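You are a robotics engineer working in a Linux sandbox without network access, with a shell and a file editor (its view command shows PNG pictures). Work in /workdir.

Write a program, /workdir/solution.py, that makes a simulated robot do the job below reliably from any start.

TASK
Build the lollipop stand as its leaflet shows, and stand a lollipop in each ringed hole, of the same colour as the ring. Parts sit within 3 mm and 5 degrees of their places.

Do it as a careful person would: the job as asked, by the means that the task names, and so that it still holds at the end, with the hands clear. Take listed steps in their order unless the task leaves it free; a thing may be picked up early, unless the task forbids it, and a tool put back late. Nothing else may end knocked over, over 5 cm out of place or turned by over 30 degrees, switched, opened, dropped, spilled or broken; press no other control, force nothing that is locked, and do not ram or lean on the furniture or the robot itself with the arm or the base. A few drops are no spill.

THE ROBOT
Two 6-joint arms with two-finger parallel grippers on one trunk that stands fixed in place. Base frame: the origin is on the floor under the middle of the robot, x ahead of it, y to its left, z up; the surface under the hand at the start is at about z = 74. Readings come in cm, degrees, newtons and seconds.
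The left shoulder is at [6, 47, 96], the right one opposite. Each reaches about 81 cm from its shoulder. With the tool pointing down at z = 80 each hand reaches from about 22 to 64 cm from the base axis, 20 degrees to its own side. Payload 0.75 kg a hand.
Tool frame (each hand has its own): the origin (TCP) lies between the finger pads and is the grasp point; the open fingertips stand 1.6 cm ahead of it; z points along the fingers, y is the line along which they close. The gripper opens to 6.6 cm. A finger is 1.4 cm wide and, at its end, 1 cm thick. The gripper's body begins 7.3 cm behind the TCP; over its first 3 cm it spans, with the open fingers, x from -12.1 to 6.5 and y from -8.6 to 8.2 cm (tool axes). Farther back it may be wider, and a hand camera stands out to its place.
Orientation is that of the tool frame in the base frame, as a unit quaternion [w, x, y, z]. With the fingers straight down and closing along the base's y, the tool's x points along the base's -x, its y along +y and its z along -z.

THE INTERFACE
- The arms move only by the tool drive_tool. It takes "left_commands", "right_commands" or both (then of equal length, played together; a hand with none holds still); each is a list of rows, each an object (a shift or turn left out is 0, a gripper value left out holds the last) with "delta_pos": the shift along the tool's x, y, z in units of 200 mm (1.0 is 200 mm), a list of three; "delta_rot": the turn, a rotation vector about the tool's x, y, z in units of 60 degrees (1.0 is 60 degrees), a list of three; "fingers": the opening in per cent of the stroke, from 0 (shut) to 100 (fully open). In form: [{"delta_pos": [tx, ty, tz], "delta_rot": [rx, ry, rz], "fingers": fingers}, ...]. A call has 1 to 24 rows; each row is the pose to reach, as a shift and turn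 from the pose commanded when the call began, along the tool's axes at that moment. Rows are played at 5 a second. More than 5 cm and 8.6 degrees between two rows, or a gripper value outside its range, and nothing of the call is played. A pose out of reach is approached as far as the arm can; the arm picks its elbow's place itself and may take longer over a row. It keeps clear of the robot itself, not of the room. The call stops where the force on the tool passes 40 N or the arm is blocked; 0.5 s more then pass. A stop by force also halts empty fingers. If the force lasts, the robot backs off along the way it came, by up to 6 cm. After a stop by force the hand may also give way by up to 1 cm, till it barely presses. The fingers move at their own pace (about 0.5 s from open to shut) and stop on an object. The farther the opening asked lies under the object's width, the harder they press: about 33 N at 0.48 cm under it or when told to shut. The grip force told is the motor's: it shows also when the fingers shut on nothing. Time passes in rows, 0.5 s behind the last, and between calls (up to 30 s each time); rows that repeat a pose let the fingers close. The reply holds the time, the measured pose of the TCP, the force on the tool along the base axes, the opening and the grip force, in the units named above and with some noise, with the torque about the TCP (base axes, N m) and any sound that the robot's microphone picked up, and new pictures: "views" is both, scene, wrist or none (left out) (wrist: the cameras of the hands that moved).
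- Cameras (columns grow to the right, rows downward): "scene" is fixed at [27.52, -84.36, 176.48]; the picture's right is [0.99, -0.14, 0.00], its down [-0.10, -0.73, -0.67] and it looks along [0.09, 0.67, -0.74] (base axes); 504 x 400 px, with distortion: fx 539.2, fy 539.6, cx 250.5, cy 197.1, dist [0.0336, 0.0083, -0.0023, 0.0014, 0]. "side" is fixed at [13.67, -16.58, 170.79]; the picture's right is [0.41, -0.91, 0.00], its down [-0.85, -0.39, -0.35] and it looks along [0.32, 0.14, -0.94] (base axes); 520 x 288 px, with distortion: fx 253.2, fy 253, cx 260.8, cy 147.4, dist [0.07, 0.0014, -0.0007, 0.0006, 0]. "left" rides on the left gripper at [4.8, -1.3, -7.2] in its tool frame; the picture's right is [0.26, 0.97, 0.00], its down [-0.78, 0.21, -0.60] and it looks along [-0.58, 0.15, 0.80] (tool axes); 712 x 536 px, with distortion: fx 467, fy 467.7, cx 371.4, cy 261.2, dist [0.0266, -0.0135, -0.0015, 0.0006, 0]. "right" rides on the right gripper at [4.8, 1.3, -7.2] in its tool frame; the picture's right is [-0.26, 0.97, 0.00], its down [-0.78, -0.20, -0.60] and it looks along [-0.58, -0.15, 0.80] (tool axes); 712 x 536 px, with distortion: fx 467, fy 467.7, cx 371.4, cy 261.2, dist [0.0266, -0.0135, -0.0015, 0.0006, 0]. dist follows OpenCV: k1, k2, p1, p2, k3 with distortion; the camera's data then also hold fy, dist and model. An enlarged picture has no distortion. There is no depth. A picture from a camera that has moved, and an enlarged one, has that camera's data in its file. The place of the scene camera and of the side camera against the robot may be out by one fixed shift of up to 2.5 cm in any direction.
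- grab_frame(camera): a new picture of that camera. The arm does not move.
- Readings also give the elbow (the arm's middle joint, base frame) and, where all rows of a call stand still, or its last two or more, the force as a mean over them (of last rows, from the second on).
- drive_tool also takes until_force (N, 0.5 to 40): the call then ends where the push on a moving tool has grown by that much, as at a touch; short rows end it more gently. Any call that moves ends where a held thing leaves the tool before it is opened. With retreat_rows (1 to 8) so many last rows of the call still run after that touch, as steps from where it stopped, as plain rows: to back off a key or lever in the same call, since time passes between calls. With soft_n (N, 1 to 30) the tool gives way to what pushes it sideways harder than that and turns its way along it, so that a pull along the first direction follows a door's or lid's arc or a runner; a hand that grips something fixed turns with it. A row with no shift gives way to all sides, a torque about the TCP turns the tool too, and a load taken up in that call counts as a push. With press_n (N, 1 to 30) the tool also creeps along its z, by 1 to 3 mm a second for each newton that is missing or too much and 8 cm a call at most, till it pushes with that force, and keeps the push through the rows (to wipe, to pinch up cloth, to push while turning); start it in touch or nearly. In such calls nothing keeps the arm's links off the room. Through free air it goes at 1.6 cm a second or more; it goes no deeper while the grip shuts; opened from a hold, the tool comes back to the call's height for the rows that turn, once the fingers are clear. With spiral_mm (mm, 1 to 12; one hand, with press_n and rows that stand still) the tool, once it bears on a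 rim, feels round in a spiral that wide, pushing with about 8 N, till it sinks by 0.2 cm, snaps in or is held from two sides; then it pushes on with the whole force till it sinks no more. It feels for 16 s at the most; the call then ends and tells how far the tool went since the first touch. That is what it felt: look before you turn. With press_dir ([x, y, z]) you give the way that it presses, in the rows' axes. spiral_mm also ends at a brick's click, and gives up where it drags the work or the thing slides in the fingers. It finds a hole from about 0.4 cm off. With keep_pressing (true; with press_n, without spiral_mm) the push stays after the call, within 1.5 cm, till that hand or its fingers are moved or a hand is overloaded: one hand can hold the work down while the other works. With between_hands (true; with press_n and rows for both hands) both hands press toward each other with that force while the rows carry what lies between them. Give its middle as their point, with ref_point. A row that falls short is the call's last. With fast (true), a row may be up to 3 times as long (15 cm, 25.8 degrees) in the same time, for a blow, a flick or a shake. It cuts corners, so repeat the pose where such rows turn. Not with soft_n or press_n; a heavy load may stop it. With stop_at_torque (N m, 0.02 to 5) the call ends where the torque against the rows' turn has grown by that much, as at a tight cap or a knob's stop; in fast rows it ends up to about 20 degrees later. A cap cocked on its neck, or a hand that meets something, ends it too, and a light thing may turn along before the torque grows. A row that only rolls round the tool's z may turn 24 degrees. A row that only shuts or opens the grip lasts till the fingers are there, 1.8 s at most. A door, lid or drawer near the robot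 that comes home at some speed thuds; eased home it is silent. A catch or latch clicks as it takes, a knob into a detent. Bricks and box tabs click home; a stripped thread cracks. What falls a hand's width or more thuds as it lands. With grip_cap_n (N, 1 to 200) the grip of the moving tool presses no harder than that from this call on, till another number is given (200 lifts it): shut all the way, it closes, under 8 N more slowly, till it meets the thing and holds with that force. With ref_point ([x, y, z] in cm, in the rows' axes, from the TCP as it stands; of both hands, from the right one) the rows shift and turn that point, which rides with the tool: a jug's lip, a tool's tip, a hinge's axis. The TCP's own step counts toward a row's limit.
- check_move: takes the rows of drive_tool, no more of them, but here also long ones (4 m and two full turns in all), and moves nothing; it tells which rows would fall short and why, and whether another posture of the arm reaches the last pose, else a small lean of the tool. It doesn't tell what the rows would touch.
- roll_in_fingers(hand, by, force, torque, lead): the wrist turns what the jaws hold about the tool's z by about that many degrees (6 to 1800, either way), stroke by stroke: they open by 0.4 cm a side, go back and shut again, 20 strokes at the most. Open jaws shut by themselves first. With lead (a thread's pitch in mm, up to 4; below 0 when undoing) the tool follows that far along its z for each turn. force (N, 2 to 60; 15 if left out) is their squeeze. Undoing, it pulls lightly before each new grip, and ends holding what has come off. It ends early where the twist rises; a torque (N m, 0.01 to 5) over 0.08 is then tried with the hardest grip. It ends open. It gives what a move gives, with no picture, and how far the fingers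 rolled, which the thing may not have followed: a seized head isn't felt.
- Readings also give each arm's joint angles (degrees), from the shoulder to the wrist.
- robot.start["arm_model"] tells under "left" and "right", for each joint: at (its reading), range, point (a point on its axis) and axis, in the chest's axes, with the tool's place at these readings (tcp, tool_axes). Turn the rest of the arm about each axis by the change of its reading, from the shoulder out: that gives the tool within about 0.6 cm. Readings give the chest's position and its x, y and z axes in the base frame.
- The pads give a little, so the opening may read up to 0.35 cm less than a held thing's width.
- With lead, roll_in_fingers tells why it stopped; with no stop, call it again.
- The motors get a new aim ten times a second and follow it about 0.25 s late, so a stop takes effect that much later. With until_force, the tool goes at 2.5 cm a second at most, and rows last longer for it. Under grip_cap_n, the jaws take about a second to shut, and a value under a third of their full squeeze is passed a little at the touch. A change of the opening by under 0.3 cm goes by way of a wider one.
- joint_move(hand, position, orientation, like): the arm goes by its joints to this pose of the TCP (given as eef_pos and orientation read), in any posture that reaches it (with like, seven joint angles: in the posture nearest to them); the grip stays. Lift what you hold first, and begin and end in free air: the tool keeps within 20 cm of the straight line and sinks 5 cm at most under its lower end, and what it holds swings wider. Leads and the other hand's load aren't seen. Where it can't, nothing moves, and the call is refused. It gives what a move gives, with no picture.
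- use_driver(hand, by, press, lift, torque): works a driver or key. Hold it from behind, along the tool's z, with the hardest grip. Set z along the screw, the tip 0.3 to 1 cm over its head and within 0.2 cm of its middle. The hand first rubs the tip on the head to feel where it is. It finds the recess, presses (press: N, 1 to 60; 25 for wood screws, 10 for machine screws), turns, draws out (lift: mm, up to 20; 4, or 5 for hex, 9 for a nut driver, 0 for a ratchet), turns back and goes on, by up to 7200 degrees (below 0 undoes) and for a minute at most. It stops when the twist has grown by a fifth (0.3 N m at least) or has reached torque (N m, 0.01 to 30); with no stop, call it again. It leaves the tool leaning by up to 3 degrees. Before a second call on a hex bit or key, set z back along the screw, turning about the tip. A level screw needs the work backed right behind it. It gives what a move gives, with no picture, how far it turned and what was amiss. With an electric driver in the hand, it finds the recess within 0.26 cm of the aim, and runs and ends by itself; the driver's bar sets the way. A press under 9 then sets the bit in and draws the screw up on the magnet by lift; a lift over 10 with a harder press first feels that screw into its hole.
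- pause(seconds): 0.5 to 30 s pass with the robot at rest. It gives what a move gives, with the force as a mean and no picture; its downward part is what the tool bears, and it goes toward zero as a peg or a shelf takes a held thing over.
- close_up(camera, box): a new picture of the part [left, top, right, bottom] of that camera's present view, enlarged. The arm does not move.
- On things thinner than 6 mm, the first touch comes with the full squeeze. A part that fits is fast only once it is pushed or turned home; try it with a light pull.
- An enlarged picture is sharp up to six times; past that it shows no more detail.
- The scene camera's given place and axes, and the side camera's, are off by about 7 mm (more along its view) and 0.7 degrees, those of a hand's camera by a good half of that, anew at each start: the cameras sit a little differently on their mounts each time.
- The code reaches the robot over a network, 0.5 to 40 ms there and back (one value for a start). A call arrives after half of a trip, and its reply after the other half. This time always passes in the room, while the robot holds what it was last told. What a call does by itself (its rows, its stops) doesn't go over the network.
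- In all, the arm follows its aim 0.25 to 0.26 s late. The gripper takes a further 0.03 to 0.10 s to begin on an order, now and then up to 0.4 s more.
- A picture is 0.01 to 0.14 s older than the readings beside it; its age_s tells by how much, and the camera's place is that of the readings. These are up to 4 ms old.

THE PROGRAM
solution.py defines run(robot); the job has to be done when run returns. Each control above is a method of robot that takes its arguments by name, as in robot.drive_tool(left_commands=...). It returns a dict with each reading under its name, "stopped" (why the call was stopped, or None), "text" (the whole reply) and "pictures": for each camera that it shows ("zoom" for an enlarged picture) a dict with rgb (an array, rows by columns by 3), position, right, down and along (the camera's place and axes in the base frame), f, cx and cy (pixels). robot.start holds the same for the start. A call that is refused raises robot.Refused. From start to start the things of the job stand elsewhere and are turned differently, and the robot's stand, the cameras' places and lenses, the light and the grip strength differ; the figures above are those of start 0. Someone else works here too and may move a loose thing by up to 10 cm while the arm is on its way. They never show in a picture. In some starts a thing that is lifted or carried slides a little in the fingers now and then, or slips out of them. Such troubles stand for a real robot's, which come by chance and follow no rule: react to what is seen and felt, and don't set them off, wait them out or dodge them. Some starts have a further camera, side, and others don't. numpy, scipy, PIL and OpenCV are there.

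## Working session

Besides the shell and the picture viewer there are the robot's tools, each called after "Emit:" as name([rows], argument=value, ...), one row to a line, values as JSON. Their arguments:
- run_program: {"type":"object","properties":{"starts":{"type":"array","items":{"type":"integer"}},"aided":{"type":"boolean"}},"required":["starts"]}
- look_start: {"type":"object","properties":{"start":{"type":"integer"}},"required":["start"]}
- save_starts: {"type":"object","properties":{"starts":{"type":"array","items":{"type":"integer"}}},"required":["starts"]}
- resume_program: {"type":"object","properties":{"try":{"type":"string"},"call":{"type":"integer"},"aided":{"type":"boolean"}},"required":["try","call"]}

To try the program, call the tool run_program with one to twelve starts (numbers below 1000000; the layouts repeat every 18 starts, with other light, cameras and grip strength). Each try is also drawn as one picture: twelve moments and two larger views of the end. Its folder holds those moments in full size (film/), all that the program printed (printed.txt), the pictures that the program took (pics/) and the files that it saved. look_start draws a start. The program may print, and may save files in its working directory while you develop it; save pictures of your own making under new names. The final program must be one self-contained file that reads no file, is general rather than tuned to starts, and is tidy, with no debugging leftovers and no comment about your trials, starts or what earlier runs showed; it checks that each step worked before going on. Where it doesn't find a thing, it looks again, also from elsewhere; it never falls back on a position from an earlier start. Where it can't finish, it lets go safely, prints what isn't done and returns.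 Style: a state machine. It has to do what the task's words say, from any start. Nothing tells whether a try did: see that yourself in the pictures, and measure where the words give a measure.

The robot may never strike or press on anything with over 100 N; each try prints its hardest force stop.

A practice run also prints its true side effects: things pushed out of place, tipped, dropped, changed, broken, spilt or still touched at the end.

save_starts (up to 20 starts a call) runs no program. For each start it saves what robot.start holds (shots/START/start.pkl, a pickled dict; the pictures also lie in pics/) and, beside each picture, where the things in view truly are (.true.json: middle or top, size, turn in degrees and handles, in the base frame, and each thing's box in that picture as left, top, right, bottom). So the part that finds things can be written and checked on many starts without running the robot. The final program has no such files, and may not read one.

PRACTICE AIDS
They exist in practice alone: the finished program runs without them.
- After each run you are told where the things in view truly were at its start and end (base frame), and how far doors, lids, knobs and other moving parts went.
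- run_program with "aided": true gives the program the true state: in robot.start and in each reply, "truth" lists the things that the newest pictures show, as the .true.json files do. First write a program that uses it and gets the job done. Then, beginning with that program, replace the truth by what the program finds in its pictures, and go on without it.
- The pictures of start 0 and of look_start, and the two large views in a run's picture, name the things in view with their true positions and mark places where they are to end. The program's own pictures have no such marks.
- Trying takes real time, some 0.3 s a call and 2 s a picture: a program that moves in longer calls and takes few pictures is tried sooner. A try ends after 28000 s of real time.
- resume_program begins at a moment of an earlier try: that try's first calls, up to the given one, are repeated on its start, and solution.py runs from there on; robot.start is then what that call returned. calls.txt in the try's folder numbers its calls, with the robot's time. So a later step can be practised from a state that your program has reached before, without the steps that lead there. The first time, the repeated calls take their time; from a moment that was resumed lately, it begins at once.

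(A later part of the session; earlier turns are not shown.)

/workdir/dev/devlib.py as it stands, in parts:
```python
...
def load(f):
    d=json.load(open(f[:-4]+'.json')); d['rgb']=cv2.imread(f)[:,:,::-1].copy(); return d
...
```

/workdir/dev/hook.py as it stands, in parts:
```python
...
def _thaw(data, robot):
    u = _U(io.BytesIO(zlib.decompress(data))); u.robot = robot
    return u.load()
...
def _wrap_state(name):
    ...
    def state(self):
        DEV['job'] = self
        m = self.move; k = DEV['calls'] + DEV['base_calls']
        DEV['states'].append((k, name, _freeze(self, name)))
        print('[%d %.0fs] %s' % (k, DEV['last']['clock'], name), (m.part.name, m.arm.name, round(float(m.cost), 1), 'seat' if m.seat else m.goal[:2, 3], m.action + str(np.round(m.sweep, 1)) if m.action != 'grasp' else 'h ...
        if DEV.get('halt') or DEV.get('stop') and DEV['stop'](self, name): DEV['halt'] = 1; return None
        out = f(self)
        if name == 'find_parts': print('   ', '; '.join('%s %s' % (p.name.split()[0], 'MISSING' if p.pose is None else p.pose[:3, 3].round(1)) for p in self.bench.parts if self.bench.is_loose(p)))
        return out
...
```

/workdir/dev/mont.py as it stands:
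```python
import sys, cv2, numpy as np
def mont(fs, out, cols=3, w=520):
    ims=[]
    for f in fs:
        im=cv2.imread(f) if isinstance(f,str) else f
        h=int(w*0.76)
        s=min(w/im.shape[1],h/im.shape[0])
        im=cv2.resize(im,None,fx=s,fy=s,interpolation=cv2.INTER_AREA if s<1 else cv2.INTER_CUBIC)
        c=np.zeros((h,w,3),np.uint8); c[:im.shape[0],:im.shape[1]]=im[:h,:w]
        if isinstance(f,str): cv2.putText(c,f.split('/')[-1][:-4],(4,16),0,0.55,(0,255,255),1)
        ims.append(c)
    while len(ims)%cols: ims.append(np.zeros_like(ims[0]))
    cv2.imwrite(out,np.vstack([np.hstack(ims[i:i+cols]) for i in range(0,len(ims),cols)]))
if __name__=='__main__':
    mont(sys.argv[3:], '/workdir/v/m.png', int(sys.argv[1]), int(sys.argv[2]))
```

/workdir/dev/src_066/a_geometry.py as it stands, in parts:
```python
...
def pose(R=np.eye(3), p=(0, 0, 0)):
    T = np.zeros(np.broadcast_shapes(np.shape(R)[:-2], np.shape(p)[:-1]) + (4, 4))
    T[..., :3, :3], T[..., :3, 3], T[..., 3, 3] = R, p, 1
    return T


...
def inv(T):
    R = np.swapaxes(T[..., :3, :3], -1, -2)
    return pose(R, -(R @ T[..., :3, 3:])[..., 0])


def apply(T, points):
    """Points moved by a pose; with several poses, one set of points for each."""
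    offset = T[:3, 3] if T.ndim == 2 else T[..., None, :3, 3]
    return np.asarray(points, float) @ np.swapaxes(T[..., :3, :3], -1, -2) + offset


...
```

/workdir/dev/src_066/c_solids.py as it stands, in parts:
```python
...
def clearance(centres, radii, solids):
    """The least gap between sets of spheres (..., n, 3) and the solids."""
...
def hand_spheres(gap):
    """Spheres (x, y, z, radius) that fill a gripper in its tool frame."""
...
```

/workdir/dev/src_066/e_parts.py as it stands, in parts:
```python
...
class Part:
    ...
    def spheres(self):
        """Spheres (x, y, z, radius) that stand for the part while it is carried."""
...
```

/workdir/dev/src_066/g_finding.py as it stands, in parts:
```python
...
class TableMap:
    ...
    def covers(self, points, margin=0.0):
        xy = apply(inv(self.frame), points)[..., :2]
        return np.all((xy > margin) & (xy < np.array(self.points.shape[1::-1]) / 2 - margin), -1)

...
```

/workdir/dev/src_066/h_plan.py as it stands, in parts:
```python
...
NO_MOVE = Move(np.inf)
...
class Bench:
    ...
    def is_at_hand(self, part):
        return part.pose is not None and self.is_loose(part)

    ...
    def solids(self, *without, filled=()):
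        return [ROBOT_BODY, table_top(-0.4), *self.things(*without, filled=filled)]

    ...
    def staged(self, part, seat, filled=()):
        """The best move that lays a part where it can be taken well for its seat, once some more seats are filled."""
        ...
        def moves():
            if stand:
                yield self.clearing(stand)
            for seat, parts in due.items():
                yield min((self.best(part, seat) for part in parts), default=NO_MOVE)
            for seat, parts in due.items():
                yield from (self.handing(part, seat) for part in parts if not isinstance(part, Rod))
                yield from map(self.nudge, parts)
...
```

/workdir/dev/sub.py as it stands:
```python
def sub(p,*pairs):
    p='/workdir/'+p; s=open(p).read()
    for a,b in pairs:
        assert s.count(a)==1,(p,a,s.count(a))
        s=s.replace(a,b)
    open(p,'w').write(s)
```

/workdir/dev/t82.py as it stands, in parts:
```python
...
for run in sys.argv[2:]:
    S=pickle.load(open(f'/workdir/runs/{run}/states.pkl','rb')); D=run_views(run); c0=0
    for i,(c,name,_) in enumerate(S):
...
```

View /workdir/v/m.png

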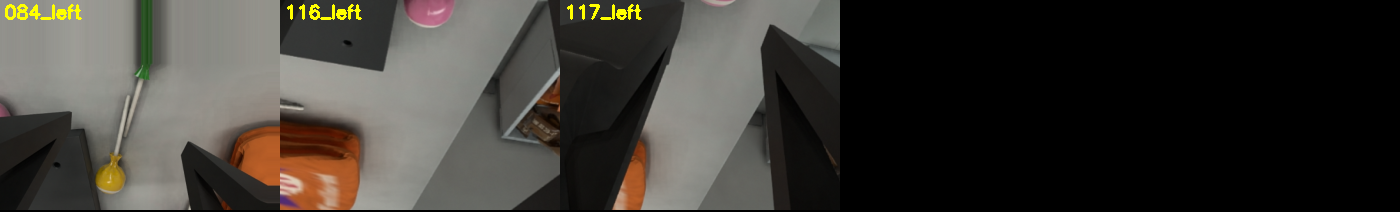

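```bash
cd /workdir; sed -n 1,410p src/h_plan.py
```

```text
# ---------------------------------------------------------------- planning

WORLD = np.eye(4)
ROBOT_BODY = block(WORLD, (-30, 18), (-60, 60), (0, 83.5))
DETOUR, NUDGE = 5.0, 4.0  # the costs of laying a part down on the way, and of pushing it aside
MOST_NUDGES = 3  # for a lollipop, before the stand is built
MEETING = (42, 0, TABLE + 34)  # where one hand may pass a part to the other


def table_top(height):
    return block(WORLD, (10, 120), (-100, 100), (0, TABLE + height))


@dataclass(eq=False)
class Seat:
    """A place on a board, the points where the part goes in, the parts that may go there, and the one that is there."""
    name: str
    board: Board
    place: np.ndarray
    mouths: list
    takers: list
    part: Part = None

    def entries(self):
        return apply(self.board.pose, self.mouths)

    def offsets(self, at, home):
        """How far a part is from its home, at each point where it goes in."""
        return apply(at @ inv(home), self.entries()) - self.entries()


@dataclass
class Take:
    """The ways in which an arm can take a part by a hold: the part's poses in the tool, and their costs."""
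    arm: Arm
    part: Part
    hold: Hold
    helds: np.ndarray
    costs: np.ndarray

    def only(self, rows):
        return Take(self.arm, self.part, self.hold, self.helds[rows], self.costs[rows])


@dataclass(order=True)
class Move:
    """An arm takes a part, held at a pose in its tool, to a goal: in a seat, on the table, or in the air, from
    where the other arm's onward move goes on.

    Instead it may nudge or straighten the part, by a sweep of the fingers that is given in the tool frame.
    """
    cost: float
    arm: Arm = field(default=None, compare=False)
    part: Part = field(default=None, compare=False)
    hold: Hold = field(default=None, compare=False)
    held: np.ndarray = field(default=None, compare=False)
    goal: np.ndarray = field(default=None, compare=False)
    seat: Seat = field(default=None, compare=False)
    action: str = field(default='grasp', compare=False)
    sweep: np.ndarray = field(default=None, compare=False)
    onward: 'Move' = field(default=None, compare=False)


NO_MOVE = Move(np.inf)


def is_above_table(tools, gap):
    spheres = hand_spheres(gap)
    return np.min(apply(tools, spheres[:, :3])[..., 2] - spheres[:, 3], -1) > TABLE - 0.3


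class Bench:
    """What is known of the things on the table, and the choice of the next move."""

    def __init__(self, arms):
        self.arms = arms
        self.base, self.shelf, self.sign = base, shelf, sign = Base('base'), Shelf('shelf'), Sign('sign')
        self.posts = [Post('post'), Post('post')]
        lollipops = {colour: Lollipop(colour) for colour in (*shelf.rings, *base.rings, 'brown')}
        self.lollipops = list(lollipops.values())
        self.parts = [base, shelf, sign, *self.posts, *self.lollipops]
        pins = [(*xy, 2 * Post.half + Post.pin) for xy in base.holes]
        slot = [(shelf.slot[0], y, 0) for y in (-Sign.half_tab, Sign.half_tab)]
        self.steps = [
            [Seat('post', base, shift(*xy, Post.half), [(*xy, 0)], self.posts) for xy in base.holes],
            [Seat('shelf', base, shift(base.holes[0][0], 0, 2 * Post.half + shelf.size[2]), pins, [shelf])],
            [Seat('sign', shelf, shift(*shelf.slot, Sign.tab - Sign.depth), slot, [sign])],
            *([Seat(lollipops[colour].name, board, shift(*xy, Lollipop.length - Lollipop.depth), [(*xy, 0)],
                    [lollipops[colour]]) for colour, xy in board.rings.items()] for board in (shelf, base))]
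        self.seats = [seat for step in self.steps for seat in step]
        self.table, self.clutter, self.marked = None, [], None
        self.within_reach, self.nudged, self.failures = set(), [], []

    def is_loose(self, part):
        return part is not self.base and all(seat.part is not part for seat in self.seats)

    def is_at_hand(self, part):
        return part.pose is not None and self.is_loose(part)

    def filled(self):
        return sum(seat.part is not None for seat in self.seats)

    def missing(self):
        return [part for part in self.parts if part.pose is None]

    def home(self, seat):
        """Where a seat's part is to be, also while the shelf is not yet up."""
        if self.is_loose(seat.board):
            return self.home(self.steps[1][0]) @ seat.place
        return seat.board.pose @ seat.place

    def move_stand(self, board, seen):
        """Shifts the base and all that is built on it over the table, so that a board comes to where it was seen."""
        turn = rz(heading(seen[:3, 0]) - heading(board.pose[:3, 0]))
        change = pose(turn, (seen[:3, 3] - turn @ board.pose[:3, 3]) * [1, 1, 0])
        for part in self.parts:
            if not self.is_loose(part):
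                part.pose = change @ part.pose
        return change

    def find_parts(self, views, least_score=0.5):
        """Maps the table and finds all that is loose on it, but for a part that is known to be half in its seat."""
        self.table, self.clutter, self.within_reach = TableMap(self.base.pose, views), [], set()
        for part in self.parts:
            if self.is_loose(part) and not self.is_at_a_seat(part):
                part.pose = None

        def is_free(point):
            return clearance(point[None], 0, [*self.things(), self.table.leaflet]) > 0.3
        for part in self.missing():
            if part in self.lollipops:
                part.pose = find_lollipop(part, self.table, is_free, least_score).pose
            elif part in self.posts:
                part.pose = find_post(part, self.table, is_free).pose
            else:
                part.pose = (find_shelf if part is self.shelf else find_sign)(part, self.table).pose
        if self.sign.is_standing():
            self.table.align_holder(self.sign.eased())
        self.clutter, self.marked = self.table.clutter(self.things())
        for lollipop in filter(self.is_at_hand, self.lollipops):
            lollipop.sink(self.things(lollipop))

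    def bare_outline(self, part, at):
        """A part's outline at a pose, without what the other things hide of it."""
        solids = self.things(part)

        def outline(eye):
            edges = part.outline(eye)
            points = apply(at, np.vstack([edge.points for edge in edges]))
            hidden = ~is_in_sight(apply(at, [eye]), points, solids)[0]
            return list(map(Edge.without, edges, np.split(hidden, np.cumsum([len(edge.points) for edge in edges]))))
        return outline

    def sight(self, seat, part, at, views):
        """Fits a part that is thought to be in a seat, at about this pose."""
        mouth, outline = inv(at) @ pose(p=seat.entries().mean(0)), self.bare_outline(part, at)
        leans = pose(rx([0, 3.5, -3.5, 0, 0]) @ ry([0, 0, 0, 3.5, -3.5]))
        fits = (fit_outline(outline, views, at, doubt(2.5, (0.1, 0.1, 0.5), mouth), (22, 14, 9, 6, 4), start=start)
                for start in at @ mouth @ leans @ inv(mouth))
        return max(fits, key=Fit.matched)

    def is_home(self, seat, part, fit, most_rise=0.4):
        """Whether a fit shows the part upright and all the way down in its seat."""
        home = self.home(seat) @ part.turns
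        home = home[np.argmin(norm(rotvec((inv(home) @ fit.pose)[:, :3, :3])))]
        offsets, tilt = seat.offsets(fit.pose, home), angle_between(fit.pose[:3, 2], home[:3, 2])
        dev_print('     home?', seat.name, offsets.ravel(), tilt)
        return part.is_seen(fit) and tilt < 8 and norm(offsets[:, :2]).max() < 0.8 and offsets[:, 2].max() < most_rise

    def check_seats(self, views):
        """Checks the seated parts that bear nothing else, from the top down; one that is amiss counts as loose."""
        for seat in reversed(self.seats):
            part = seat.part
            bearing = self.posts * (not self.is_loose(self.shelf)) + [other.board for other in self.seats if other.part]
            if part and part not in bearing:
                part.pose = self.home(seat)
                fit = self.sight(seat, part, part.pose, views)
                if fit.seen() >= part.telling and not self.is_home(seat, part, fit):
                    part.pose, seat.part = fit.pose if part.is_seen(fit) else None, None

    def lean(self, views):
        """By how many degrees the sign leans backward in its slot."""
        seat = self.steps[2][0]
        fit = self.sight(seat, self.sign, self.home(seat), views)
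        return 90 - angle_between(fit.pose[:3, 2], self.shelf.pose[:3, 0])

    def is_at_a_seat(self, part):
        return part.pose is not None and any(norm(part.pose[:3, 3] - self.home(seat)[:3, 3]) < 2
                                             for seat in self.seats if part in seat.takers)

    def solids(self, *without, filled=()):
        return [ROBOT_BODY, table_top(-0.4), *self.things(*without, filled=filled)]

    def things(self, *without, filled=()):
        """All that is on the table, but for some parts, and as if some more seats were filled."""
        coming = [seat for seat in filled if seat.part is None]
        gone = [*without, *(part for seat in coming for part in seat.takers if self.is_loose(part))]
        solids = [s for part in self.parts if part.pose is not None and part not in gone for s in part.solids()]
        return self.clutter + solids + [s for seat in coming for s in seat.takers[0].solids(self.home(seat))]

    def takes(self, part, at, hold, solids, for_seat=False):
        """How each arm can take a part at a pose by a hold."""
        helds = part.grips(at, hold)
        lean = angle_between(helds[:, 2, :3] @ at[:3, :3].T, -UP)
        costs = hold.cost + (part.grip_cost(helds) if for_seat else (lean / 40) ** 2)
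        near = [solid for solid in solids if solid.distance(at[None, :3, 3])[0] < 12]
        tools, tips, body = at @ inv(helds), hand_spheres(hold.opening)[:12], part.spheres()
        settled = apply(tools @ part.settled(helds, hold), body[:, :3])
        least = min(clearance(apply(at, body[:, :3]), body[:, 3], near), 0) - 0.3
        usable = (np.isfinite(costs) & (clearance(apply(tools, tips[:, :3]), tips[:, 3], near) > 0.1)
                  & (clearance(settled, body[:, 3], near) > least))
        for arm in self.arms:
            take = Take(arm, part, hold, helds[usable], costs[usable])
            take.costs += self.mishaps(take) + arm.access(tools[usable], solids + part.solids(at), hold.opening)
            if np.isfinite(take.costs).any():
                yield take.only(np.isfinite(take.costs))

    def mishaps(self, take):
        """An extra cost for the grips that are like one that has failed."""
        failed = [move.held for move in self.failures if move.part is take.part and move.arm is take.arm]
        return sum(1.5 * (norm(to_twist(inv(held) @ take.helds) / [8, 8, 8, 1, 1, 1]) < 1.5)
                   for held in failed if len(take.helds))

    def taking_cost(self, part, at, holds, solids):
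        return min((take.costs.min() for hold in holds for take in self.takes(part, at, hold, solids)), default=np.inf)

    def setting(self, take, seat, solids):
        """The best of these ways to hold a part, for bringing it into its seat."""
        order = np.argsort(take.costs)
        kinds = np.round(np.column_stack([12 * take.helds[order, :3, 2], take.helds[order, :3, 3]]))
        if isinstance(take.part, Rod):
            take = take.only(order[np.unique(kinds, axis=0, return_index=True)[1]])
        goals = self.home(seat) @ take.part.turns
        costs = take.costs[:, None] + np.zeros(len(goals))
        cost, (i, j) = take.arm.cheapest(shift(z=take.part.drop) @ goals @ inv(take.helds)[:, None], costs,
                                         solids + take.part.solids(goals[0]), take.hold.release)
        return Move(cost, take.arm, take.part, take.hold, take.helds[i], goals[j], seat)

    def laying(self, take, spots, spot_costs):
        """The best of these ways to hold a part, for laying it down on one of the spots."""
        part, helds = take.part, take.part.settled(take.helds, take.hold)
        tools = shift(z=TABLE) @ part.resting @ part.turns @ inv(helds)[:, None]
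        tilts = np.abs(tools[..., 2, 1]) + (tools[..., 2, 2] > -0.3)
        pairs = np.arange(len(tools)), np.argmin(tilts, 1)
        rows = np.flatnonzero((tilts[pairs] < 0.1) & is_above_table(tools[pairs], take.hold.release))
        rows = rows[np.argsort(take.costs[rows])[:60]]
        if not len(rows) or not len(spots):
            return NO_MOVE
        goals = spots[:, None] @ part.turns[pairs[1][rows]]
        cost, (i, j) = take.arm.cheapest(goals @ inv(helds[rows]), spot_costs[:, None] + take.costs[rows],
                                         self.solids(part), take.hold.release)
        return Move(cost + DETOUR, take.arm, part, take.hold, take.helds[rows[j]], goals[i, j])

    def letting_go(self, move):
        """The move that brings a held part, turned as it is, just above a bare place on the table."""
        arm, part = move.arm, move.part
        centres, radii = arm.spheres(arm.read)
        points = self.table.points[6:-6:4, 6:-6:4].reshape(-1, 3)
        points = points[clearance(points[:, None], 0, self.things(part) + [self.marked]) > 5]
        tools = pose(arm.tool[:3, :3], points + (arm.tool[2, 3] - np.min(centres[:, 2] - radii)) * UP)
        cost, (i,) = arm.cheapest(tools, norm(points - arm.tool[:3, 3]) / 40, self.solids(part), move.hold.release)
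        return Move(cost, arm, part, move.hold, move.held, tools[i] @ move.held)

    def spots(self, part):
        """Poses in which a part could lie on bare table, and what the lack of room around each costs."""
        points = self.table.points[6:-6:5, 6:-6:5].reshape(-1, 1, 3)
        spots = (pose(rz(np.arange(0, 360, 20)), points) @ part.resting).reshape(-1, 4, 4)
        spheres = part.spheres()
        centres = apply(spots, spheres[:, :3])
        room = clearance(centres, spheres[:, 3], self.things(part) + [self.marked])
        good = (room > 1.5) & self.table.covers(centres, 2).all(1)
        spots, room = spots[good], room[good]
        away = norm(spots[:, :2, 3] - self.base.pose[:2, 3]) / 40
        tried = sum(norm(spots[:, :3, 3] - move.goal[:3, 3]) < 10 for move in self.failures if not move.seat)
        return spots, np.clip(4 - room, 0, 4) ** 2 / 8 + away ** 2 + 2 * tried

    def onward(self, part, seat, spots, solids):
        """For each spot, the cost of taking a part from there into its seat, by the best grips that will do."""
        rest, hold = shift(z=TABLE) @ part.resting, part.holds[0]
        helds = part.grips(rest, hold)
        costs = np.where(is_above_table(rest @ inv(helds), hold.opening), part.grip_cost(helds), np.inf)
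        order, best = np.argsort(costs)[:np.isfinite(costs).sum()], np.full(len(spots), np.inf)
        while len(order) and not np.isfinite(best).any():
            for arm in self.arms:
                take = Take(arm, part, hold, helds, costs)
                for move in sorted(self.setting(take.only([i]), seat, solids) for i in order[:12])[:3]:
                    if move < NO_MOVE:
                        best = np.minimum(best, move.cost + arm.access(spots @ inv(move.held), solids, hold.opening))
            order = order[12:]
        return best

    def direct(self, part, seat):
        """The best move of a part straight into its seat."""
        solids = self.solids(part)
        return min((self.setting(take, seat, solids) for hold in part.holds if hold.for_seat
                    for take in self.takes(part, part.pose, hold, solids, True)), default=NO_MOVE)

    def staged(self, part, seat, filled=()):
        """The best move that lays a part where it can be taken well for its seat, once some more seats are filled."""
        best = NO_MOVE
        if part.resting is not None:
            spots, costs = self.spots(part)
            costs += self.onward(part, seat, spots, self.solids(part, filled=filled))
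            spots, costs = spots[np.isfinite(costs)], costs[np.isfinite(costs)]
            for hold in part.holds:
                if len(spots) and DETOUR + costs.min() + hold.cost + 1 < best.cost:
                    takes = self.takes(part, part.pose, hold, self.solids(part))
                    best = min([best, *(self.laying(take, spots, costs) for take in takes)])
        return best

    def handing(self, part, seat):
        """The best move that takes up a fallen part and offers it to the other hand, to bring into its seat."""
        solids, firm, best = self.solids(part), part.holds[0], NO_MOVE
        offers = pose(Rotation.random(3000, np.random.default_rng(0)).as_matrix(), MEETING)
        helds = part.grips(self.home(seat), firm)
        onwards = {arm.other: self.setting(Take(arm, part, firm, helds, part.grip_cost(helds)), seat, solids)
                   for arm in self.arms}
        for take in (take for hold in part.holds for take in self.takes(part, part.pose, hold, solids)):
            onward = onwards[take.arm]
            if onward < NO_MOVE:
                giving, taking = hand_spheres(take.hold.release), hand_spheres(firm.opening)
                room = clearance(apply(onward.held @ inv(take.helds), giving[:, :3]), giving[:, 3],
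                                 [Cloud(taking[:, :3], taking[:, 3])])
                take.costs += np.where(room > 0.8, np.maximum(2.5 - room, 0), np.inf)
                costs = onward.cost + onward.arm.access(offers @ inv(onward.held), solids, firm.opening)
                for i in np.argsort(take.costs)[:10]:
                    cost, (j,) = take.arm.cheapest(offers @ inv(take.helds[i]), costs + take.costs[i], solids,
                                                   take.hold.release)
                    best = min(best, Move(cost, take.arm, part, take.hold, take.helds[i], offers[j], onward=onward))
        return best

    def nudge(self, part):
        """The best sweep of the fingertips that pushes a lying part to where it can be taken."""
        solids, body = self.solids(part), part.spheres()
        least = min(clearance(apply(part.pose, body[:, :3]), body[:, 3], solids), 0.3) - 0.2
        moves = []
        for hold, starts, azimuth, sweep, goal in part.nudges():
            if self.table.covers(goal[:3, 3], 1) and clearance(apply(goal, body[:, :3]), body[:, 3], solids) > least:
                turns = (90, -90, 0, 180) if hold is PUSHING else (90, -90)
                turn, lean, bank, height = grid(turns, np.arange(-42, 43, 6), hold.banks, (0.3, 0.9))
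                way, R = sweep * rz(azimuth)[:, 0], tool_axes(azimuth + turn, lean, 180) @ rx(bank)
                lift = height + np.abs(R[:, 2]) @ (0.7, 0.7, 0.5)
                tools = pose(R, starts[:, None] + lift[:, None] * UP - 1.1 * R[:, :, 2])
                costs = np.array([arm.access(tools, solids + part.solids(), hold.opening)
                                  + arm.access(pose(p=way) @ tools, solids, hold.opening) for arm in self.arms])
                costs = (costs + height + sweep / 4 + (np.hypot(lean, bank) / 40) ** 2) / 2
                costs += 3 * max(3.4 - clearance(goal[None, :3, 3], 0, self.things(part)), 0)
                i, j, k = np.unravel_index(np.argmin(costs), costs.shape)
                moves.append(Move(costs.min(), self.arms[i], part, hold, inv(tools[j, k]) @ part.pose, goal,
                                  action='nudge', sweep=way @ R[k]))
        moves = [move for move in sorted(moves)[:16] if move < NO_MOVE]
        for move in moves:
            move.cost += NUDGE + min(self.taking_cost(part, move.goal, part.holds[:4], solids), 15)
        return min(moves, default=NO_MOVE)

    def straightening(self, lean):
        """The best sweep of one finger that pushes the top of the leaning sign a little past upright."""
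        sign, hold, home = self.sign, self.sign.straddle, self.home(self.steps[2][0])
        sign.pose, sweep = home @ sign.pivot @ pose(ry(lean)) @ inv(sign.pivot), -2.0 * np.sign(lean)
        start = home @ shift(x=np.sign(sweep) * ((hold.opening - hold.width) / 2 + 0.18) - sweep)
        moves = []
        for take in self.takes(sign, start, hold, self.solids(sign), True):
            held = take.helds[np.argmin(take.costs)]
            moves.append(Move(take.costs.min(), take.arm, sign, hold, held @ inv(start) @ sign.pose, home,
                              action='straighten', sweep=np.array([0, sweep * held[1, 0], 0])))
        return min(moves, default=NO_MOVE)

    def best(self, part, seat):
        move = self.direct(part, seat)
        return move if move.cost < DETOUR else min(move, self.staged(part, seat))

    def clearing(self, stand):
        """A move that lays out a lollipop which would be hard to take once the stand is up, if there is one."""
        stuck = []
        for seat in self.seats:
            part = seat.takers[0]
            if part in self.lollipops and self.is_at_hand(part) and part not in self.within_reach:
                solids = self.solids(part, filled=stand)
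                if not self.is_behind(part) and self.taking_cost(part, part.pose, part.holds[:1], solids) < 1.5:
                    self.within_reach.add(part)
                    continue
                move = self.staged(part, seat, stand)
                if move < NO_MOVE:
                    return move
                if self.nudged.count(part) < MOST_NUDGES:
                    stuck.append(part)
        return min(map(self.nudge, stuck), default=NO_MOVE)

    def next_move(self):
        """The next move in the leaflet's order."""
        empty = [seat for seat in self.seats if seat.part is None]
        stand = [seat for seat in empty if seat.takers[0] not in self.lollipops]
        step = next(step for step in self.steps if empty[0] in step)
        due = {seat: list(filter(self.is_at_hand, seat.takers)) for seat in step if seat in empty}

        def moves():
            if stand:
                yield self.clearing(stand)
            for seat, parts in due.items():
                yield min((self.best(part, seat) for part in parts), default=NO_MOVE)
            for seat, parts in due.items():
                yield from (self.handing(part, seat) for part in parts if not isinstance(part, Rod))
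                yield from map(self.nudge, parts)
        return next((move for move in moves() if move < NO_MOVE), NO_MOVE)

    def is_behind(self, part):
        x, y, _ = apply(inv(self.base.pose), part.pose[:3, 3])
        return x > 0 and abs(y) < Base.size[1] / 2 + 5
```

View /workdir/runs/071_start299/pics/086_left.png

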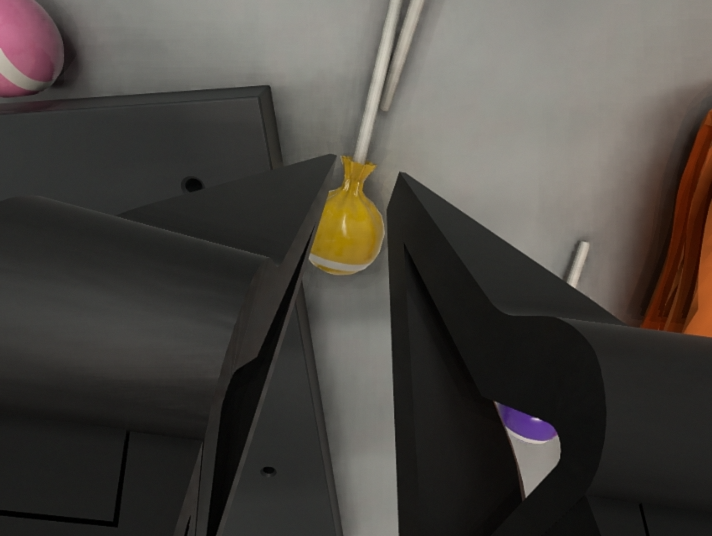

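```bash
cd /workdir; sed -n '/^class TableMap/,/^def /p' src/g_finding.py; cat src/c_solids.py | sed -n 1,71p; sed -n '/^class Part/,/^class Board/p' src/e_parts.py; cat dev/devlib.py | head -40
```

```text
class TableMap:
    """Views laid over a grid of half-centimetre cells that covers the table around the base."""

    def __init__(self, base, views, xs=(-20, 28), ys=(-52, 56)):
        self.views, self.tints = views, {}
        self.frame = base @ shift(xs[0], ys[0], TABLE - base[2, 3])
        x, y = np.meshgrid(np.arange(0, xs[1] - xs[0], 0.5), np.arange(0, ys[1] - ys[0], 0.5))
        self.points = apply(self.frame, np.stack([x, y, 0 * x], -1))
        picture, self.unseen = self.picture(1.5)
        self.level, self.coloured = picture.mean(-1) / np.median(picture.mean(-1)), hue_saturation(picture)[1] > 0.28
        self.holders, self.leaflet = self.find_holders(), self.find_leaflet()

    def place(self, cell, angle, height=0.0):
        return self.frame @ pose(rz(angle), (cell[0] / 2, cell[1] / 2, height))

    def covers(self, points, margin=0.0):
        xy = apply(inv(self.frame), points)[..., :2]
        return np.all((xy > margin) & (xy < np.array(self.points.shape[1::-1]) / 2 - margin), -1)

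    def share_of(self, colour, heights):
        """For each cell, how far the views agree that the colour fills these heights above it."""
        total, count = 0, 0
        for height in heights:
            if height not in self.tints:
                colours, seen = map(np.array, zip(*(view.colours_at(self.points + height * UP) for view in self.views)))
                self.tints[height] = hue_saturation(colours[seen]), seen
            tints, seen = self.tints[height]
            alike = np.zeros(seen.shape, np.float32)
            alike[seen] = likeness(*tints, colour)
            total, count = total + alike.sum(0), count + seen.sum(0)
        return np.float32(total / (count + 0.5 * len(heights)))

    def picture(self, height):
        """The median colour of each cell, and the cells that no view shows."""
        layers = []
        for view in self.views:
            colours, seen = view.colours_at(self.points + height * UP)
            seen &= angle_between(view.at[:3, 3] - self.points, UP) < 52
            layers.append(np.where(seen[..., None], colours, np.nan))
        layers = np.sort(layers, 0)
        picture = np.take_along_axis(layers, np.sum(np.isfinite(layers), 0)[None] // 2, 0)[0]
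        return np.where(np.isnan(picture), np.nanmedian(picture, (0, 1)), picture), np.isnan(picture[..., 0])

    def matches(self, shares, length, width, rounding, count):
        """The best places (cell, angle) of an oblong with rounded corners whose shares exceed those around it."""
        half = math.ceil(math.hypot(length, width)) + 6
        offsets = np.stack(np.meshgrid(*[np.arange(-half, half + 1) / 2] * 2), -1)
        angles = np.arange(0, 180, min(40 / length, 5) if length > 2 * rounding else 180)
        responses = []
        for angle in angles:
            beyond = np.abs(offsets @ rz(angle)[:2, :2]) - np.array([length, width]) / 2 + rounding
            outside = norm(np.maximum(beyond, 0)) - rounding
            inner, outer = outside <= 0, (outside > 0.7 * rounding) & (outside < 0.7 * rounding + 1.5)
            responses.append(cv2.filter2D(shares, -1, inner / inner.sum() - outer / outer.sum(),
                                          borderType=cv2.BORDER_CONSTANT))
        best, turns, found = np.max(responses, 0), np.argmax(responses, 0), []
        for _ in range(count):
            _, value, _, cell = cv2.minMaxLoc(best)
            if value > 0.15:
                found.append((cell, angles[turns[cell[::-1]]]))
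            cv2.circle(best, cell, 6, 0, -1)
        return found

    def strokes(self, colour, heights, length, width, count):
        return self.matches(self.share_of(colour, heights), length, width, width / 2, count)

    def find_holders(self):
        darkness, holders = np.clip((0.8 - self.level) / 0.25, 0, 1 - 0.7 * self.coloured), []
        for size in HOLDERS:
            for cell, angle in self.matches(darkness, *size[:2], 0, 1):
                holders.append(Solid(self.place(cell, angle, size[2] / 2), np.array(size) / 2 + [0.1, 0.1, 0]))
                darkness[holders[-1].distance(self.points) < 1] = 0
        return holders

    def align_holder(self, sign):
        """The standing sign hides the back of its holder, but tells where that is all the better."""
        frame = self.holders[1].frame
        x, y, _ = apply(inv(sign), frame[:3, 3])
        if math.hypot(abs(x) - SLOT_IN_HOLDER, y) < 3.5:
            x, y, _ = apply(sign, (math.copysign(SLOT_IN_HOLDER, x), 0, 0))
            self.holders[1].frame = pose(rz(heading(sign[:3, 1])), (x, y, frame[2, 3]))

    def is_over_holder(self, point):
        return any(holder.distance(np.r_[point[:2], TABLE + 1][None])[0] <= 0 for holder in self.holders)

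    def clutter(self, known):
        """Solids for what else is on the table, and a flat one for all that is not bare table."""
        apart, off_holders = (clearance(self.points[..., None, :], 0, solids) > 3 for solids in (known, self.holders))
        bulky = Relief(self.frame, smoothed(smoothed((self.unseen | self.coloured) & apart, 1, 4), 9, 6), 4.5)
        sweets = smoothed((self.level < 0.4) & apart & off_holders, 6, 6)
        trays = [block(self.place((x, y), 0), (-2.5, depth / 2 + 2.5), (-1.5, width / 2 + 1.5), (0, 5.3))
                 for x, y, depth, width, _ in cv2.connectedComponentsWithStats(np.uint8(sweets))[2][1:] if x > 0]
        marked = Relief(self.frame, (self.unseen | smoothed((self.level < 0.7) | self.coloured, 5, 1)) & apart, 0)
        return [*self.holders, *trays, bulky, self.leaflet], marked

    def find_leaflet(self):
        """The leaning leaflet, found by the foot and sides of its creamy paper; else a wall across the back."""
        picture, _ = self.picture(0.2)
        warmth = np.float32((picture[..., 0] - picture[..., 2]) / picture.mean(-1))
        sideways, backward = (np.clip((np.roll(warmth, -2, k) - np.roll(warmth, 2, k)) / 0.04, -1, 1) for k in (0, 1))
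        cells, first = round(LEAFLET_WIDTH), round(0.6 * warmth.shape[1])
        side = np.roll(cv2.blur(sideways, (12, 3)), -8, 1)
        scores = cv2.blur(backward, (3, 2 * cells)) + 0.15 * (np.roll(side, cells, 0) - np.roll(side, -cells, 0))
        _, best, _, (column, row) = cv2.minMaxLoc(scores[:, first:-14])
        if best < 0.5:
            return block(self.place((first + 8, 0), 0), (0, 60), (-50, 150), (0, 27))
        foot, half = self.place((first + column - 1, row), 0), LEAFLET_WIDTH / 2 + 0.5
        return block(foot @ pose(ry(LEAFLET_LEAN)), (0, 30), (-half, half), (0, 31))


def disc(diameter):


# ---------------------------------------------------------------- keeping clear

@dataclass
class Solid:
    """A box with rounded edges: all points within `radius` of the box of these half sizes."""
    frame: np.ndarray
    half: tuple
    radius: float = 0.0

    def distance(self, points):
        return norm(np.maximum(np.abs(apply(inv(self.frame), points)) - self.half, 0)) - self.radius


@dataclass
class Cloud:
    """A solid made of spheres."""
    centres: np.ndarray
    radii: np.ndarray

    def distance(self, points):
        return np.min(cdist(points, self.centres) - self.radii, 1)


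class Relief:
    """The marked half-centimetre cells of a level grid, raised to a height."""

    def __init__(self, frame, mask, height):
        self.frame, self.height = frame, height
        self.gaps = np.clip(cv2.distanceTransform(np.uint8(~mask), cv2.DIST_L2, 5) / 2 - 0.25, 0, 50)

    def distance(self, points):
        x, y, z = np.moveaxis(apply(inv(self.frame), points), -1, 0)
        row, column = (np.clip(np.rint(2 * v), 0, n - 1).astype(int) for v, n in zip((y, x), self.gaps.shape))
        return np.hypot(self.gaps[row, column], np.maximum(z - self.height, 0))


def block(frame, xs, ys, zs, radius=0.0):
    low, high = np.array([xs, ys, zs], float).T
    return Solid(frame @ pose(p=(low + high) / 2), (high - low) / 2, radius)


def clearance(centres, radii, solids):
    """The least gap between sets of spheres (..., n, 3) and the solids."""
    points = centres.reshape(-1, 3)
    gaps = np.full(len(points), 50.0)
    for first, solid in itertools.product(range(0, len(points), 8000), solids):
        batch = slice(first, first + 8000)
        gaps[batch] = np.minimum(gaps[batch], solid.distance(points[batch]))
    return np.min(gaps.reshape(centres.shape[:-1]) - radii, -1)


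def is_in_sight(eyes, points, solids):
    """For each eye and point, whether the line of sight is free of the solids."""
    ways = unit(eyes[:, None] - points)[:, :, None]
    distances = np.geomspace(0.7, 18, 16)
    return clearance(points[:, None] + ways * distances[:, None], 0.08 * distances, solids) > 0


def hand_spheres(gap):
    """Spheres (x, y, z, radius) that fill a gripper in its tool frame."""
    finger = ((1.1, 0.25, 0.5), (0.3, 0.6, 0.55), (-0.7, 0.8, 0.7), (-1.9, 1.05, 0.9), (-3.3, 1.35, 1.15),
              (-5.0, 1.75, 1.35), (-6.6, 1.75, 1.35))
    pairs = list(itertools.product((-1, 1), repeat=2))
    spheres = [(sx * x, sy * (gap / 2 + r), z, r) for z, x, r in finger for sx, sy in pairs]
    spheres += [(sx * 1.5, sy * y, -8.8, 2.7) for y in (1.2, 3.6, 5.4, 7.0) for sx, sy in pairs]
    spheres += [(x, y, z, 2.9) for x, z in ((-10.3, -10.6), (-8.0, -11.5), (-5.5, -12.0)) for y in (-1.3, 1.3)]
    spheres += [(x, y, z, 1.6) for x, z in ((5.8, -8.2), (4.2, -9.0)) for y in (-1.4, 1.4)]
    spheres += [(-1.2, 0, -13, 4.6), (0, 0, -17, 4), (0, 0, -21, 4)]
    return np.array(spheres)
class Part:
    """A thing on the table: where it is, how it looks, the room that it takes and how it is held.

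    `turns` leave it the same, and `resting` is how it lies on a level. It goes into its seat by `depth`,
    of which it may slide the last `drop` by itself. With `telling` outline points in view, it should be seen.
    """
    blocks, holds, turns, depth, drop, resting, telling = (), (), np.eye(4)[None], 0.0, 0.0, None, 100
    pushes = ((1, 0), (2, 1.5), (5, 2))  # downward and wiggling forces with which it is coaxed home
    ends = ()  # where it may be pushed

    def __init__(self, name):
        self.name, self.pose = name, None

    def skew(self, closing, hold):
        """How far a closing line, given in the part's frame, is from square to its faces."""
        return 90 - np.abs(90 - angle_between(closing, hold.across))

    def grips(self, at, hold):
        """Its poses in the tool frame for all the ways to take it by a hold. Flat faces are taken squarely."""
        at = at if isinstance(self, Rod) else levelled(at)
        level_axis = at[:3, np.argmin(np.abs(at[2, :2]))]
        azimuth, lean, bank = grid(heading(level_axis) + np.arange(0, 360, 10), np.arange(-72, 73, 4), hold.banks)
        R = np.swapaxes(tool_axes(azimuth, lean, 180) @ rx(bank), 1, 2) @ at[:3, :3]
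        R = R[self.skew(R[:, 1], hold) < hold.skew]
        return np.concatenate([pose(R, hold.depth * UP - R @ point) for point in np.array(hold.points)])

    def eased(self):
        """The pose into which the fingers are to push it as they shut, so that it comes away freely."""
        return self.pose

    def settled(self, helds, hold):
        """Its poses in the tool frame once the fingers have shut on it."""
        return shift(z=-0.6 * hold.dip) @ helds

    def nudges(self):
        """The ways to shift it as it lies: a hold, the fingertips' starts, heading and sweep, and its new pose."""
        for end, slant, sweep in itertools.product(self.ends, (0, 25, -25), (3.5, 5.5, 8, 12)):
            end, inward = apply(self.pose, end), -self.pose[:3, :3] @ end
            if abs(unit(inward)[2]) < 0.3:
                way, travel = rz(heading(inward) + slant)[:, 0], sweep - 0.7
                turn = rz(-slant * travel / (2 * norm(inward)))
                goal = pose(turn, end + travel * way - turn @ end) @ self.pose
                yield PUSHING, (end - 1.8 * way - UP)[None], heading(way), sweep, goal

    def refit(self, views, guess, covariance, hinge):
        """Fits the part near a guess; it may have swung about the z axis of a hinge."""
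        swings = range(-18, 19, 6)
        fits = [fit_outline(self.outline, views, guess, covariance, (16, 10, 6, 4, 3), start=start)
                for start in hinge @ pose(rz(swings)) @ inv(hinge) @ guess]
        return fits[np.argmax([fit.matched() - 0.15 * abs(swing) for fit, swing in zip(fits, swings)])]

    def is_located(self, fit):
        """Whether a fit tells its pose well enough to take it."""
        return self.is_seen(fit)

    def is_standing(self):
        return self.pose is not None and self.pose[2, 2] > 0.9

    def solids(self, at=None):
        return [block(self.pose if at is None else at, *sizes) for sizes in self.blocks]

    def spheres(self):
        """Spheres (x, y, z, radius) that stand for the part while it is carried."""
        rows = []
        for *spans, radius in self.blocks:
            size = max(radius, 0.7)
            inset = size - radius
            steps = [np.linspace(a + inset, b - inset, math.ceil((b - a) / 2.5) + 1) if b - a > 2 * inset
                     else [(a + b) / 2] for a, b in spans]
            rows += [(*point, size) for point in itertools.product(*steps)]
        return np.array(rows)


class Board(Part):
import json, pickle, glob, os, sys, time
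for _f in sorted(glob.glob('/workdir/src/*.py')):
    exec(compile(open(_f).read(), _f, 'exec'))
from mont import mont
np.set_printoptions(precision=2,suppress=True,linewidth=200)
def load(f):
    d=json.load(open(f[:-4]+'.json')); d['rgb']=cv2.imread(f)[:,:,::-1].copy(); return d
def rpose(r,h):
    w,x,y,z=r[h+'_orientation']
    return pose(Rotation.from_quat([x,y,z,w]).as_matrix(),r[h+'_eef_pos'])
def bgr(v): return np.clip(v.rgb,0,255).astype(np.uint8)[:,:,::-1].copy()
def ortho(v,T,x0,x1,y0,y1,s,z=0):
    xs=np.arange(x1,x0,-1/s); ys=np.arange(y1,y0,-1/s)
    Y,X=np.meshgrid(ys,xs)
    uv=v.project(apply(T,np.stack([X,Y,np.full_like(X,z)],-1))).astype(np.float32)
    return cv2.remap(bgr(v),uv[...,0],uv[...,1],cv2.INTER_CUBIC)
def draw(v,outline,T,im=None,reach=2,scale=1):
    im=cv2.resize(bgr(v),None,fx=scale,fy=scale,interpolation=cv2.INTER_CUBIC) if im is None else im
    L=inv(v.at)@T
    for e in [e for e in outline(inv(L)[:3,3]) if len(e.points)]:
        px,n,seen,found=seek_edge(v,L,e,reach); uv=v.pixels(apply(L,e.points))
        for p,o,s,f in zip(uv,px,seen,found):
            c=(0,255,0) if f and np.linalg.norm(p-o)<1.2 else (0,0,255) if s else (255,0,0)
            if np.abs(p).max()<3000: cv2.circle(im,tuple(np.round(((p+.5)*scale-.5)*8).astype(int)),8,c,-1,cv2.LINE_AA,3)
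    return im
def last_run(): return sorted(glob.glob('/workdir/runs/*'))[-1]
def shot(s): return pickle.load(open(f'/workdir/shots/{s}/start.pkl','rb'))
def truth(s):
    T={}
    for f in glob.glob(f'/workdir/shots/{s}/pics/*.true.json'):
        for t in json.load(open(f))['things']: T[(t['name'],tuple(t['centre']))]=t
    return list(T.values())
def run_views(run):
    run=f'/workdir/runs/{run}'; out=[]
    files={c:sorted(glob.glob(f'{run}/pics/*_{c}.png'),key=lambda f:int(os.path.basename(f).split('_')[0])) for c in ('left','right','scene','side')}
    for d in pickle.load(open(run+'/views.pkl','rb')):
        d['file']=files[d['id'][0]][d['id'][1]]; out.append(d)
    return out
def open_view(d):
    v=View(load(d['file']),d['at'],d['gains'],d['mount'],d['gap']); v.arm,v.joints,v.file,v.call=d['arm'],d['joints'],d['file'],d['call']; return v
```

```bash
cd /workdir/dev; PYTHONPATH=. python3 - <<'E'
import os
from sub import sub
os.chdir('/workdir')
sub('src/h_plan.py',
('''    def next_move(self):
''','''    def sparing(self, move, stand):
        """The move itself, or first one that lays aside a lollipop which it might flick off the table's edge."""
        hand, body = hand_spheres(move.hold.opening), move.part.spheres()
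        centres = np.vstack([apply(move.part.pose @ inv(move.held), hand[:, :3]), apply(move.part.pose, body[:, :3])])
        for seat in self.seats:
            part = seat.takers[0]
            if part in self.lollipops and part is not move.part and self.is_at_hand(part):
                room = clearance(centres, np.r_[hand[:, 3], body[:, 3]], part.solids())
                if room < 0.5 and not self.table.covers(part.pose[:3, 3], 6):
                    aside = self.staged(part, seat, stand)
                    if aside < NO_MOVE:
                        return aside
        return move

    def next_move(self):
'''),
("return next((move for move in moves() if move < NO_MOVE), NO_MOVE)","return next((self.sparing(move, stand) for move in moves() if move < NO_MOVE), NO_MOVE)"))
E
cat > t90.py <<'E'
from devlib import *
import builtins
os.chdir('/tmp'); exec(compile(open('/workdir/dev/hook.py').read(),'hook','exec'))
P=builtins.print
for run in sys.argv[1:]:
    for k,name,data in pickle.load(open(f'/workdir/runs/{run}/states.pkl','rb')):
        if name!='approach': continue
        job,_=_thaw(data,None); m,b=job.move,job.bench
        if m.action=='straighten': continue
        hand, body = hand_spheres(m.hold.opening), m.part.spheres()
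        centres = np.vstack([apply(m.part.pose @ inv(m.held), hand[:, :3]), apply(m.part.pose, body[:, :3])])
        for p in b.lollipops:
            if p is not m.part and b.is_at_hand(p):
                rh=clearance(centres[:len(hand)],hand[:,3],p.solids()); rb=clearance(centres[len(hand):],body[:,3],p.solids())
                if min(rh,rb)<1.0:
                    x=apply(inv(b.table.frame),p.pose[:3,3])[0]
                    s=''
                    if x<8:
                        stand=[seat for seat in b.seats if seat.part is None and seat.takers[0] not in b.lollipops]
                        a=b.sparing(m,stand); s='-> %s %.1f h%d'%(a.part.name,a.cost,a.part.holds.index(a.hold)) if a is not m else 'same'
                    P(run,'L%d'%(int(run.split('start')[1])%18),k,m.part.name,m.action,'near',p.name,'hand %.2f body %.2f edge %.1f'%(rh,rb,x),s)
E
python3 t90.py $(cd ../runs; ls -d 069_* 070_*)
```

```text
069_start280 L10 149 pink lollipop grasp near green lollipop hand 0.47 body 0.19 edge 9.2 
069_start281 L11 64 yellow lollipop grasp near green lollipop hand 0.32 body -0.38 edge 2.0 -> green lollipop 7.7 h0
069_start281 L11 206 pink lollipop grasp near blue lollipop hand 6.36 body 0.18 edge 3.4 -> blue lollipop 5.7 h0
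069_start281 L11 287 green lollipop grasp near yellow lollipop hand 3.60 body -0.50 edge 28.1 
069_start283 L13 221 blue lollipop grasp near orange lollipop hand 4.19 body 0.06 edge 5.6 -> orange lollipop 7.0 h0
069_start284 L14 36 pink lollipop grasp near orange lollipop hand 4.48 body 0.20 edge 34.4 
069_start284 L14 202 purple lollipop grasp near yellow lollipop hand 0.63 body 2.15 edge 13.2 
069_start285 L15 154 pink lollipop grasp near orange lollipop hand 0.16 body 1.21 edge 1.0 -> orange lollipop 6.6 h0
069_start287 L17 268 blue lollipop grasp near red lollipop hand 0.33 body -0.70 edge 15.7 
069_start287 L17 301 purple lollipop grasp near orange lollipop hand 0.80 body 2.63 edge 30.5 
069_start288 L0 156 blue lollipop grasp near red lollipop hand 1.02 body -0.07 edge 13.6 
070_start291 L3 200 blue lollipop grasp near brown lollipop hand 0.84 body 7.04 edge 16.5 
070_start291 L3 292 yellow lollipop grasp near red lollipop hand 0.76 body 9.14 edge 16.5 
070_start294 L6 193 blue lollipop grasp near orange lollipop hand 0.43 body 1.74 edge 2.3 -> orange lollipop 5.9 h0
070_start295 L7 183 purple lollipop grasp near orange lollipop hand 0.75 body -0.04 edge 31.3 
070_start295 L7 213 orange lollipop grasp near green lollipop hand 0.90 body 2.30 edge 3.0 same
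070_start297 L9 59 purple lollipop grasp near green lollipop hand 0.24 body 0.13 edge 30.7 
070_start298 L10 151 pink lollipop grasp near green lollipop hand 0.45 body 0.17 edge 9.1 
070_start298 L10 205 purple lollipop grasp near green lollipop hand 0.92 body 3.07 edge 9.1 
```

```bash
cd /workdir; for r in 069_start281 066_start227 066_start245 065_start21[0-9]; do for d in runs/$r; do n=${d##*start}; [ $((n%18)) = 11 ] && { echo $d; grep "^    .*pink \[\|approach ('yellow\|approach ('green" $d/log.txt | sed 's/.*orange/orange/' | cut -c1-150; }; done; done
```

```text
runs/069_start281
orange [60.6 -4.7 75.5]; green [28.7 24.6 75.4]; yellow [39.1 20.3 75.3]; red [ 55.8 -14.4  75.4]; brown [43.1  9.7 81.9]
[64 177s] approach ('yellow lollipop', 'left', 10.4, array([54.66, 24.9 ]), 'h3')
orange [ 35.  -30.3  75.4]; green [65.6 26.5 75.4]; yellow [54.8 24.5 75.4]; red [ 36.8 -37.8  75.3]; brown [43.1  9.5 81.9]
[287 716s] approach ('green lollipop', 'left', 6.5, array([34.6 , -5.07]), 'h0')
[299 747s] approach ('green lollipop', 'right', 0.6, 'seat', 'h0')
[319 791s] approach ('yellow lollipop', 'left', 0.6, 'seat', 'h0')
runs/066_start227
orange [60.6 -4.8 75.4]; green [28.7 24.5 75.4]; yellow [39.2 20.3 75.4]; red [ 55.7 -14.5  75.4]; brown [43.1  9.7 81.9]
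[80 212s] approach ('yellow lollipop', 'left', 10.0, array([54.7 , 24.83]), 'h3')
orange [ 37.  -37.3  75.4]; green [29.2 25.2 75.3]; yellow [54.7 24.8 75.4]; red [ 67.1 -40.2  75.4]; brown [43.   9.7 81.8]
[311 759s] approach ('green lollipop', 'left', 2.8, 'seat', 'h0')
[333 808s] approach ('yellow lollipop', 'left', 0.9, 'seat', 'h0')
runs/066_start245
orange [60.6 -4.9 75.4]; green [28.8 24.5 75.4]; yellow [39.3 20.2 75.4]; red [ 55.7 -14.6  75.4]; brown [43.1  9.5 81.8]
[60 167s] approach ('yellow lollipop', 'left', 10.2, array([54.73, 24.74]), 'h3')
orange [ 34.4 -30.2  75.4]; green [65.8 26.5 75.4]; yellow [54.8 24.6 75.4]; red [ 29.2 -35.2  75.4]; brown [43.1  9.6 81.8]
[296 759s] approach ('green lollipop', 'left', 6.5, array([34.48, -5.14]), 'h0')
[308 792s] approach ('green lollipop', 'right', 0.6, 'seat', 'h0')
[325 829s] approach ('yellow lollipop', 'left', 0.9, 'seat', 'h0')
```

```bash
cd /workdir/dev; cat > t91.py <<'E'
from devlib import *
import builtins
os.chdir('/tmp'); exec(compile(open('/workdir/dev/hook.py').read(),'hook','exec'))
P=builtins.print
for run in sys.argv[1:]:
    try: S=pickle.load(open(f'/workdir/runs/{run}/states.pkl','rb'))
    except Exception: continue
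    for k,name,data in S:
        if name!='grasp': continue
        job,_=_thaw(data,None); m,b=job.move,job.bench
        tool=m.part.pose @ inv(m.held)
        for p in b.lollipops:
            if p is not m.part and b.is_at_hand(p):
                r=[clearance(apply(tool,h[:,:3]),h[:,3],p.solids()) for h in (hand_spheres(m.hold.opening),hand_spheres(m.hold.width))]
                if r[1]<0.8:
                    P(run,'L%d'%(int(run.split('start')[1])%18),k,m.part.name,'h%d'%m.part.holds.index(m.hold),'near',p.name,'open %.2f shut %.2f edge %.1f'%(*r,apply(inv(b.table.frame),p.pose[:3,3])[0]))
E
python3 t91.py $(cd ../runs; ls -d 058_* 065_* 066_* 069_* 070_*)
```

```text
058_start141 L15 155 pink lollipop h0 near orange lollipop open 0.14 shut 0.66 edge 0.9
058_start143 L17 191 blue lollipop h0 near red lollipop open 0.37 shut 0.45 edge 15.6
058_start143 L17 333 red lollipop h0 near brown lollipop open 0.28 shut 0.28 edge 10.8
058_start144 L0 168 blue lollipop h0 near red lollipop open 1.13 shut 0.51 edge 13.6
058_start198 L0 160 blue lollipop h0 near red lollipop open 1.13 shut 0.54 edge 13.6
065_start213 L15 161 pink lollipop h0 near orange lollipop open 0.17 shut 0.69 edge 0.9
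065_start215 L17 203 blue lollipop h0 near red lollipop open 0.36 shut 0.45 edge 15.7
065_start216 L0 165 blue lollipop h0 near red lollipop open 1.20 shut 0.58 edge 13.5
066_start227 L11 83 yellow lollipop h3 near green lollipop open 0.67 shut 0.30 edge 2.1
066_start231 L15 159 pink lollipop h0 near orange lollipop open 0.24 shut 0.76 edge 1.0
066_start233 L17 221 blue lollipop h0 near red lollipop open 0.45 shut 0.51 edge 15.6
066_start245 L11 63 yellow lollipop h3 near green lollipop open 0.24 shut 0.08 edge 2.1
066_start251 L17 232 blue lollipop h0 near red lollipop open 0.40 shut 0.46 edge 15.5
066_start269 L17 250 blue lollipop h0 near red lollipop open 0.25 shut 0.31 edge 15.5
069_start281 L11 67 yellow lollipop h3 near green lollipop open 0.39 shut 0.15 edge 2.0
069_start285 L15 157 pink lollipop h0 near orange lollipop open 0.16 shut 0.67 edge 1.0
069_start287 L17 272 blue lollipop h0 near red lollipop open 0.33 shut 0.43 edge 15.7
069_start288 L0 159 blue lollipop h0 near red lollipop open 1.14 shut 0.53 edge 13.6
070_start295 L7 186 purple lollipop h0 near orange lollipop open 0.83 shut 0.09 edge 31.3
070_start297 L9 61 purple lollipop h3 near green lollipop open 0.37 shut 0.46 edge 30.7
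```

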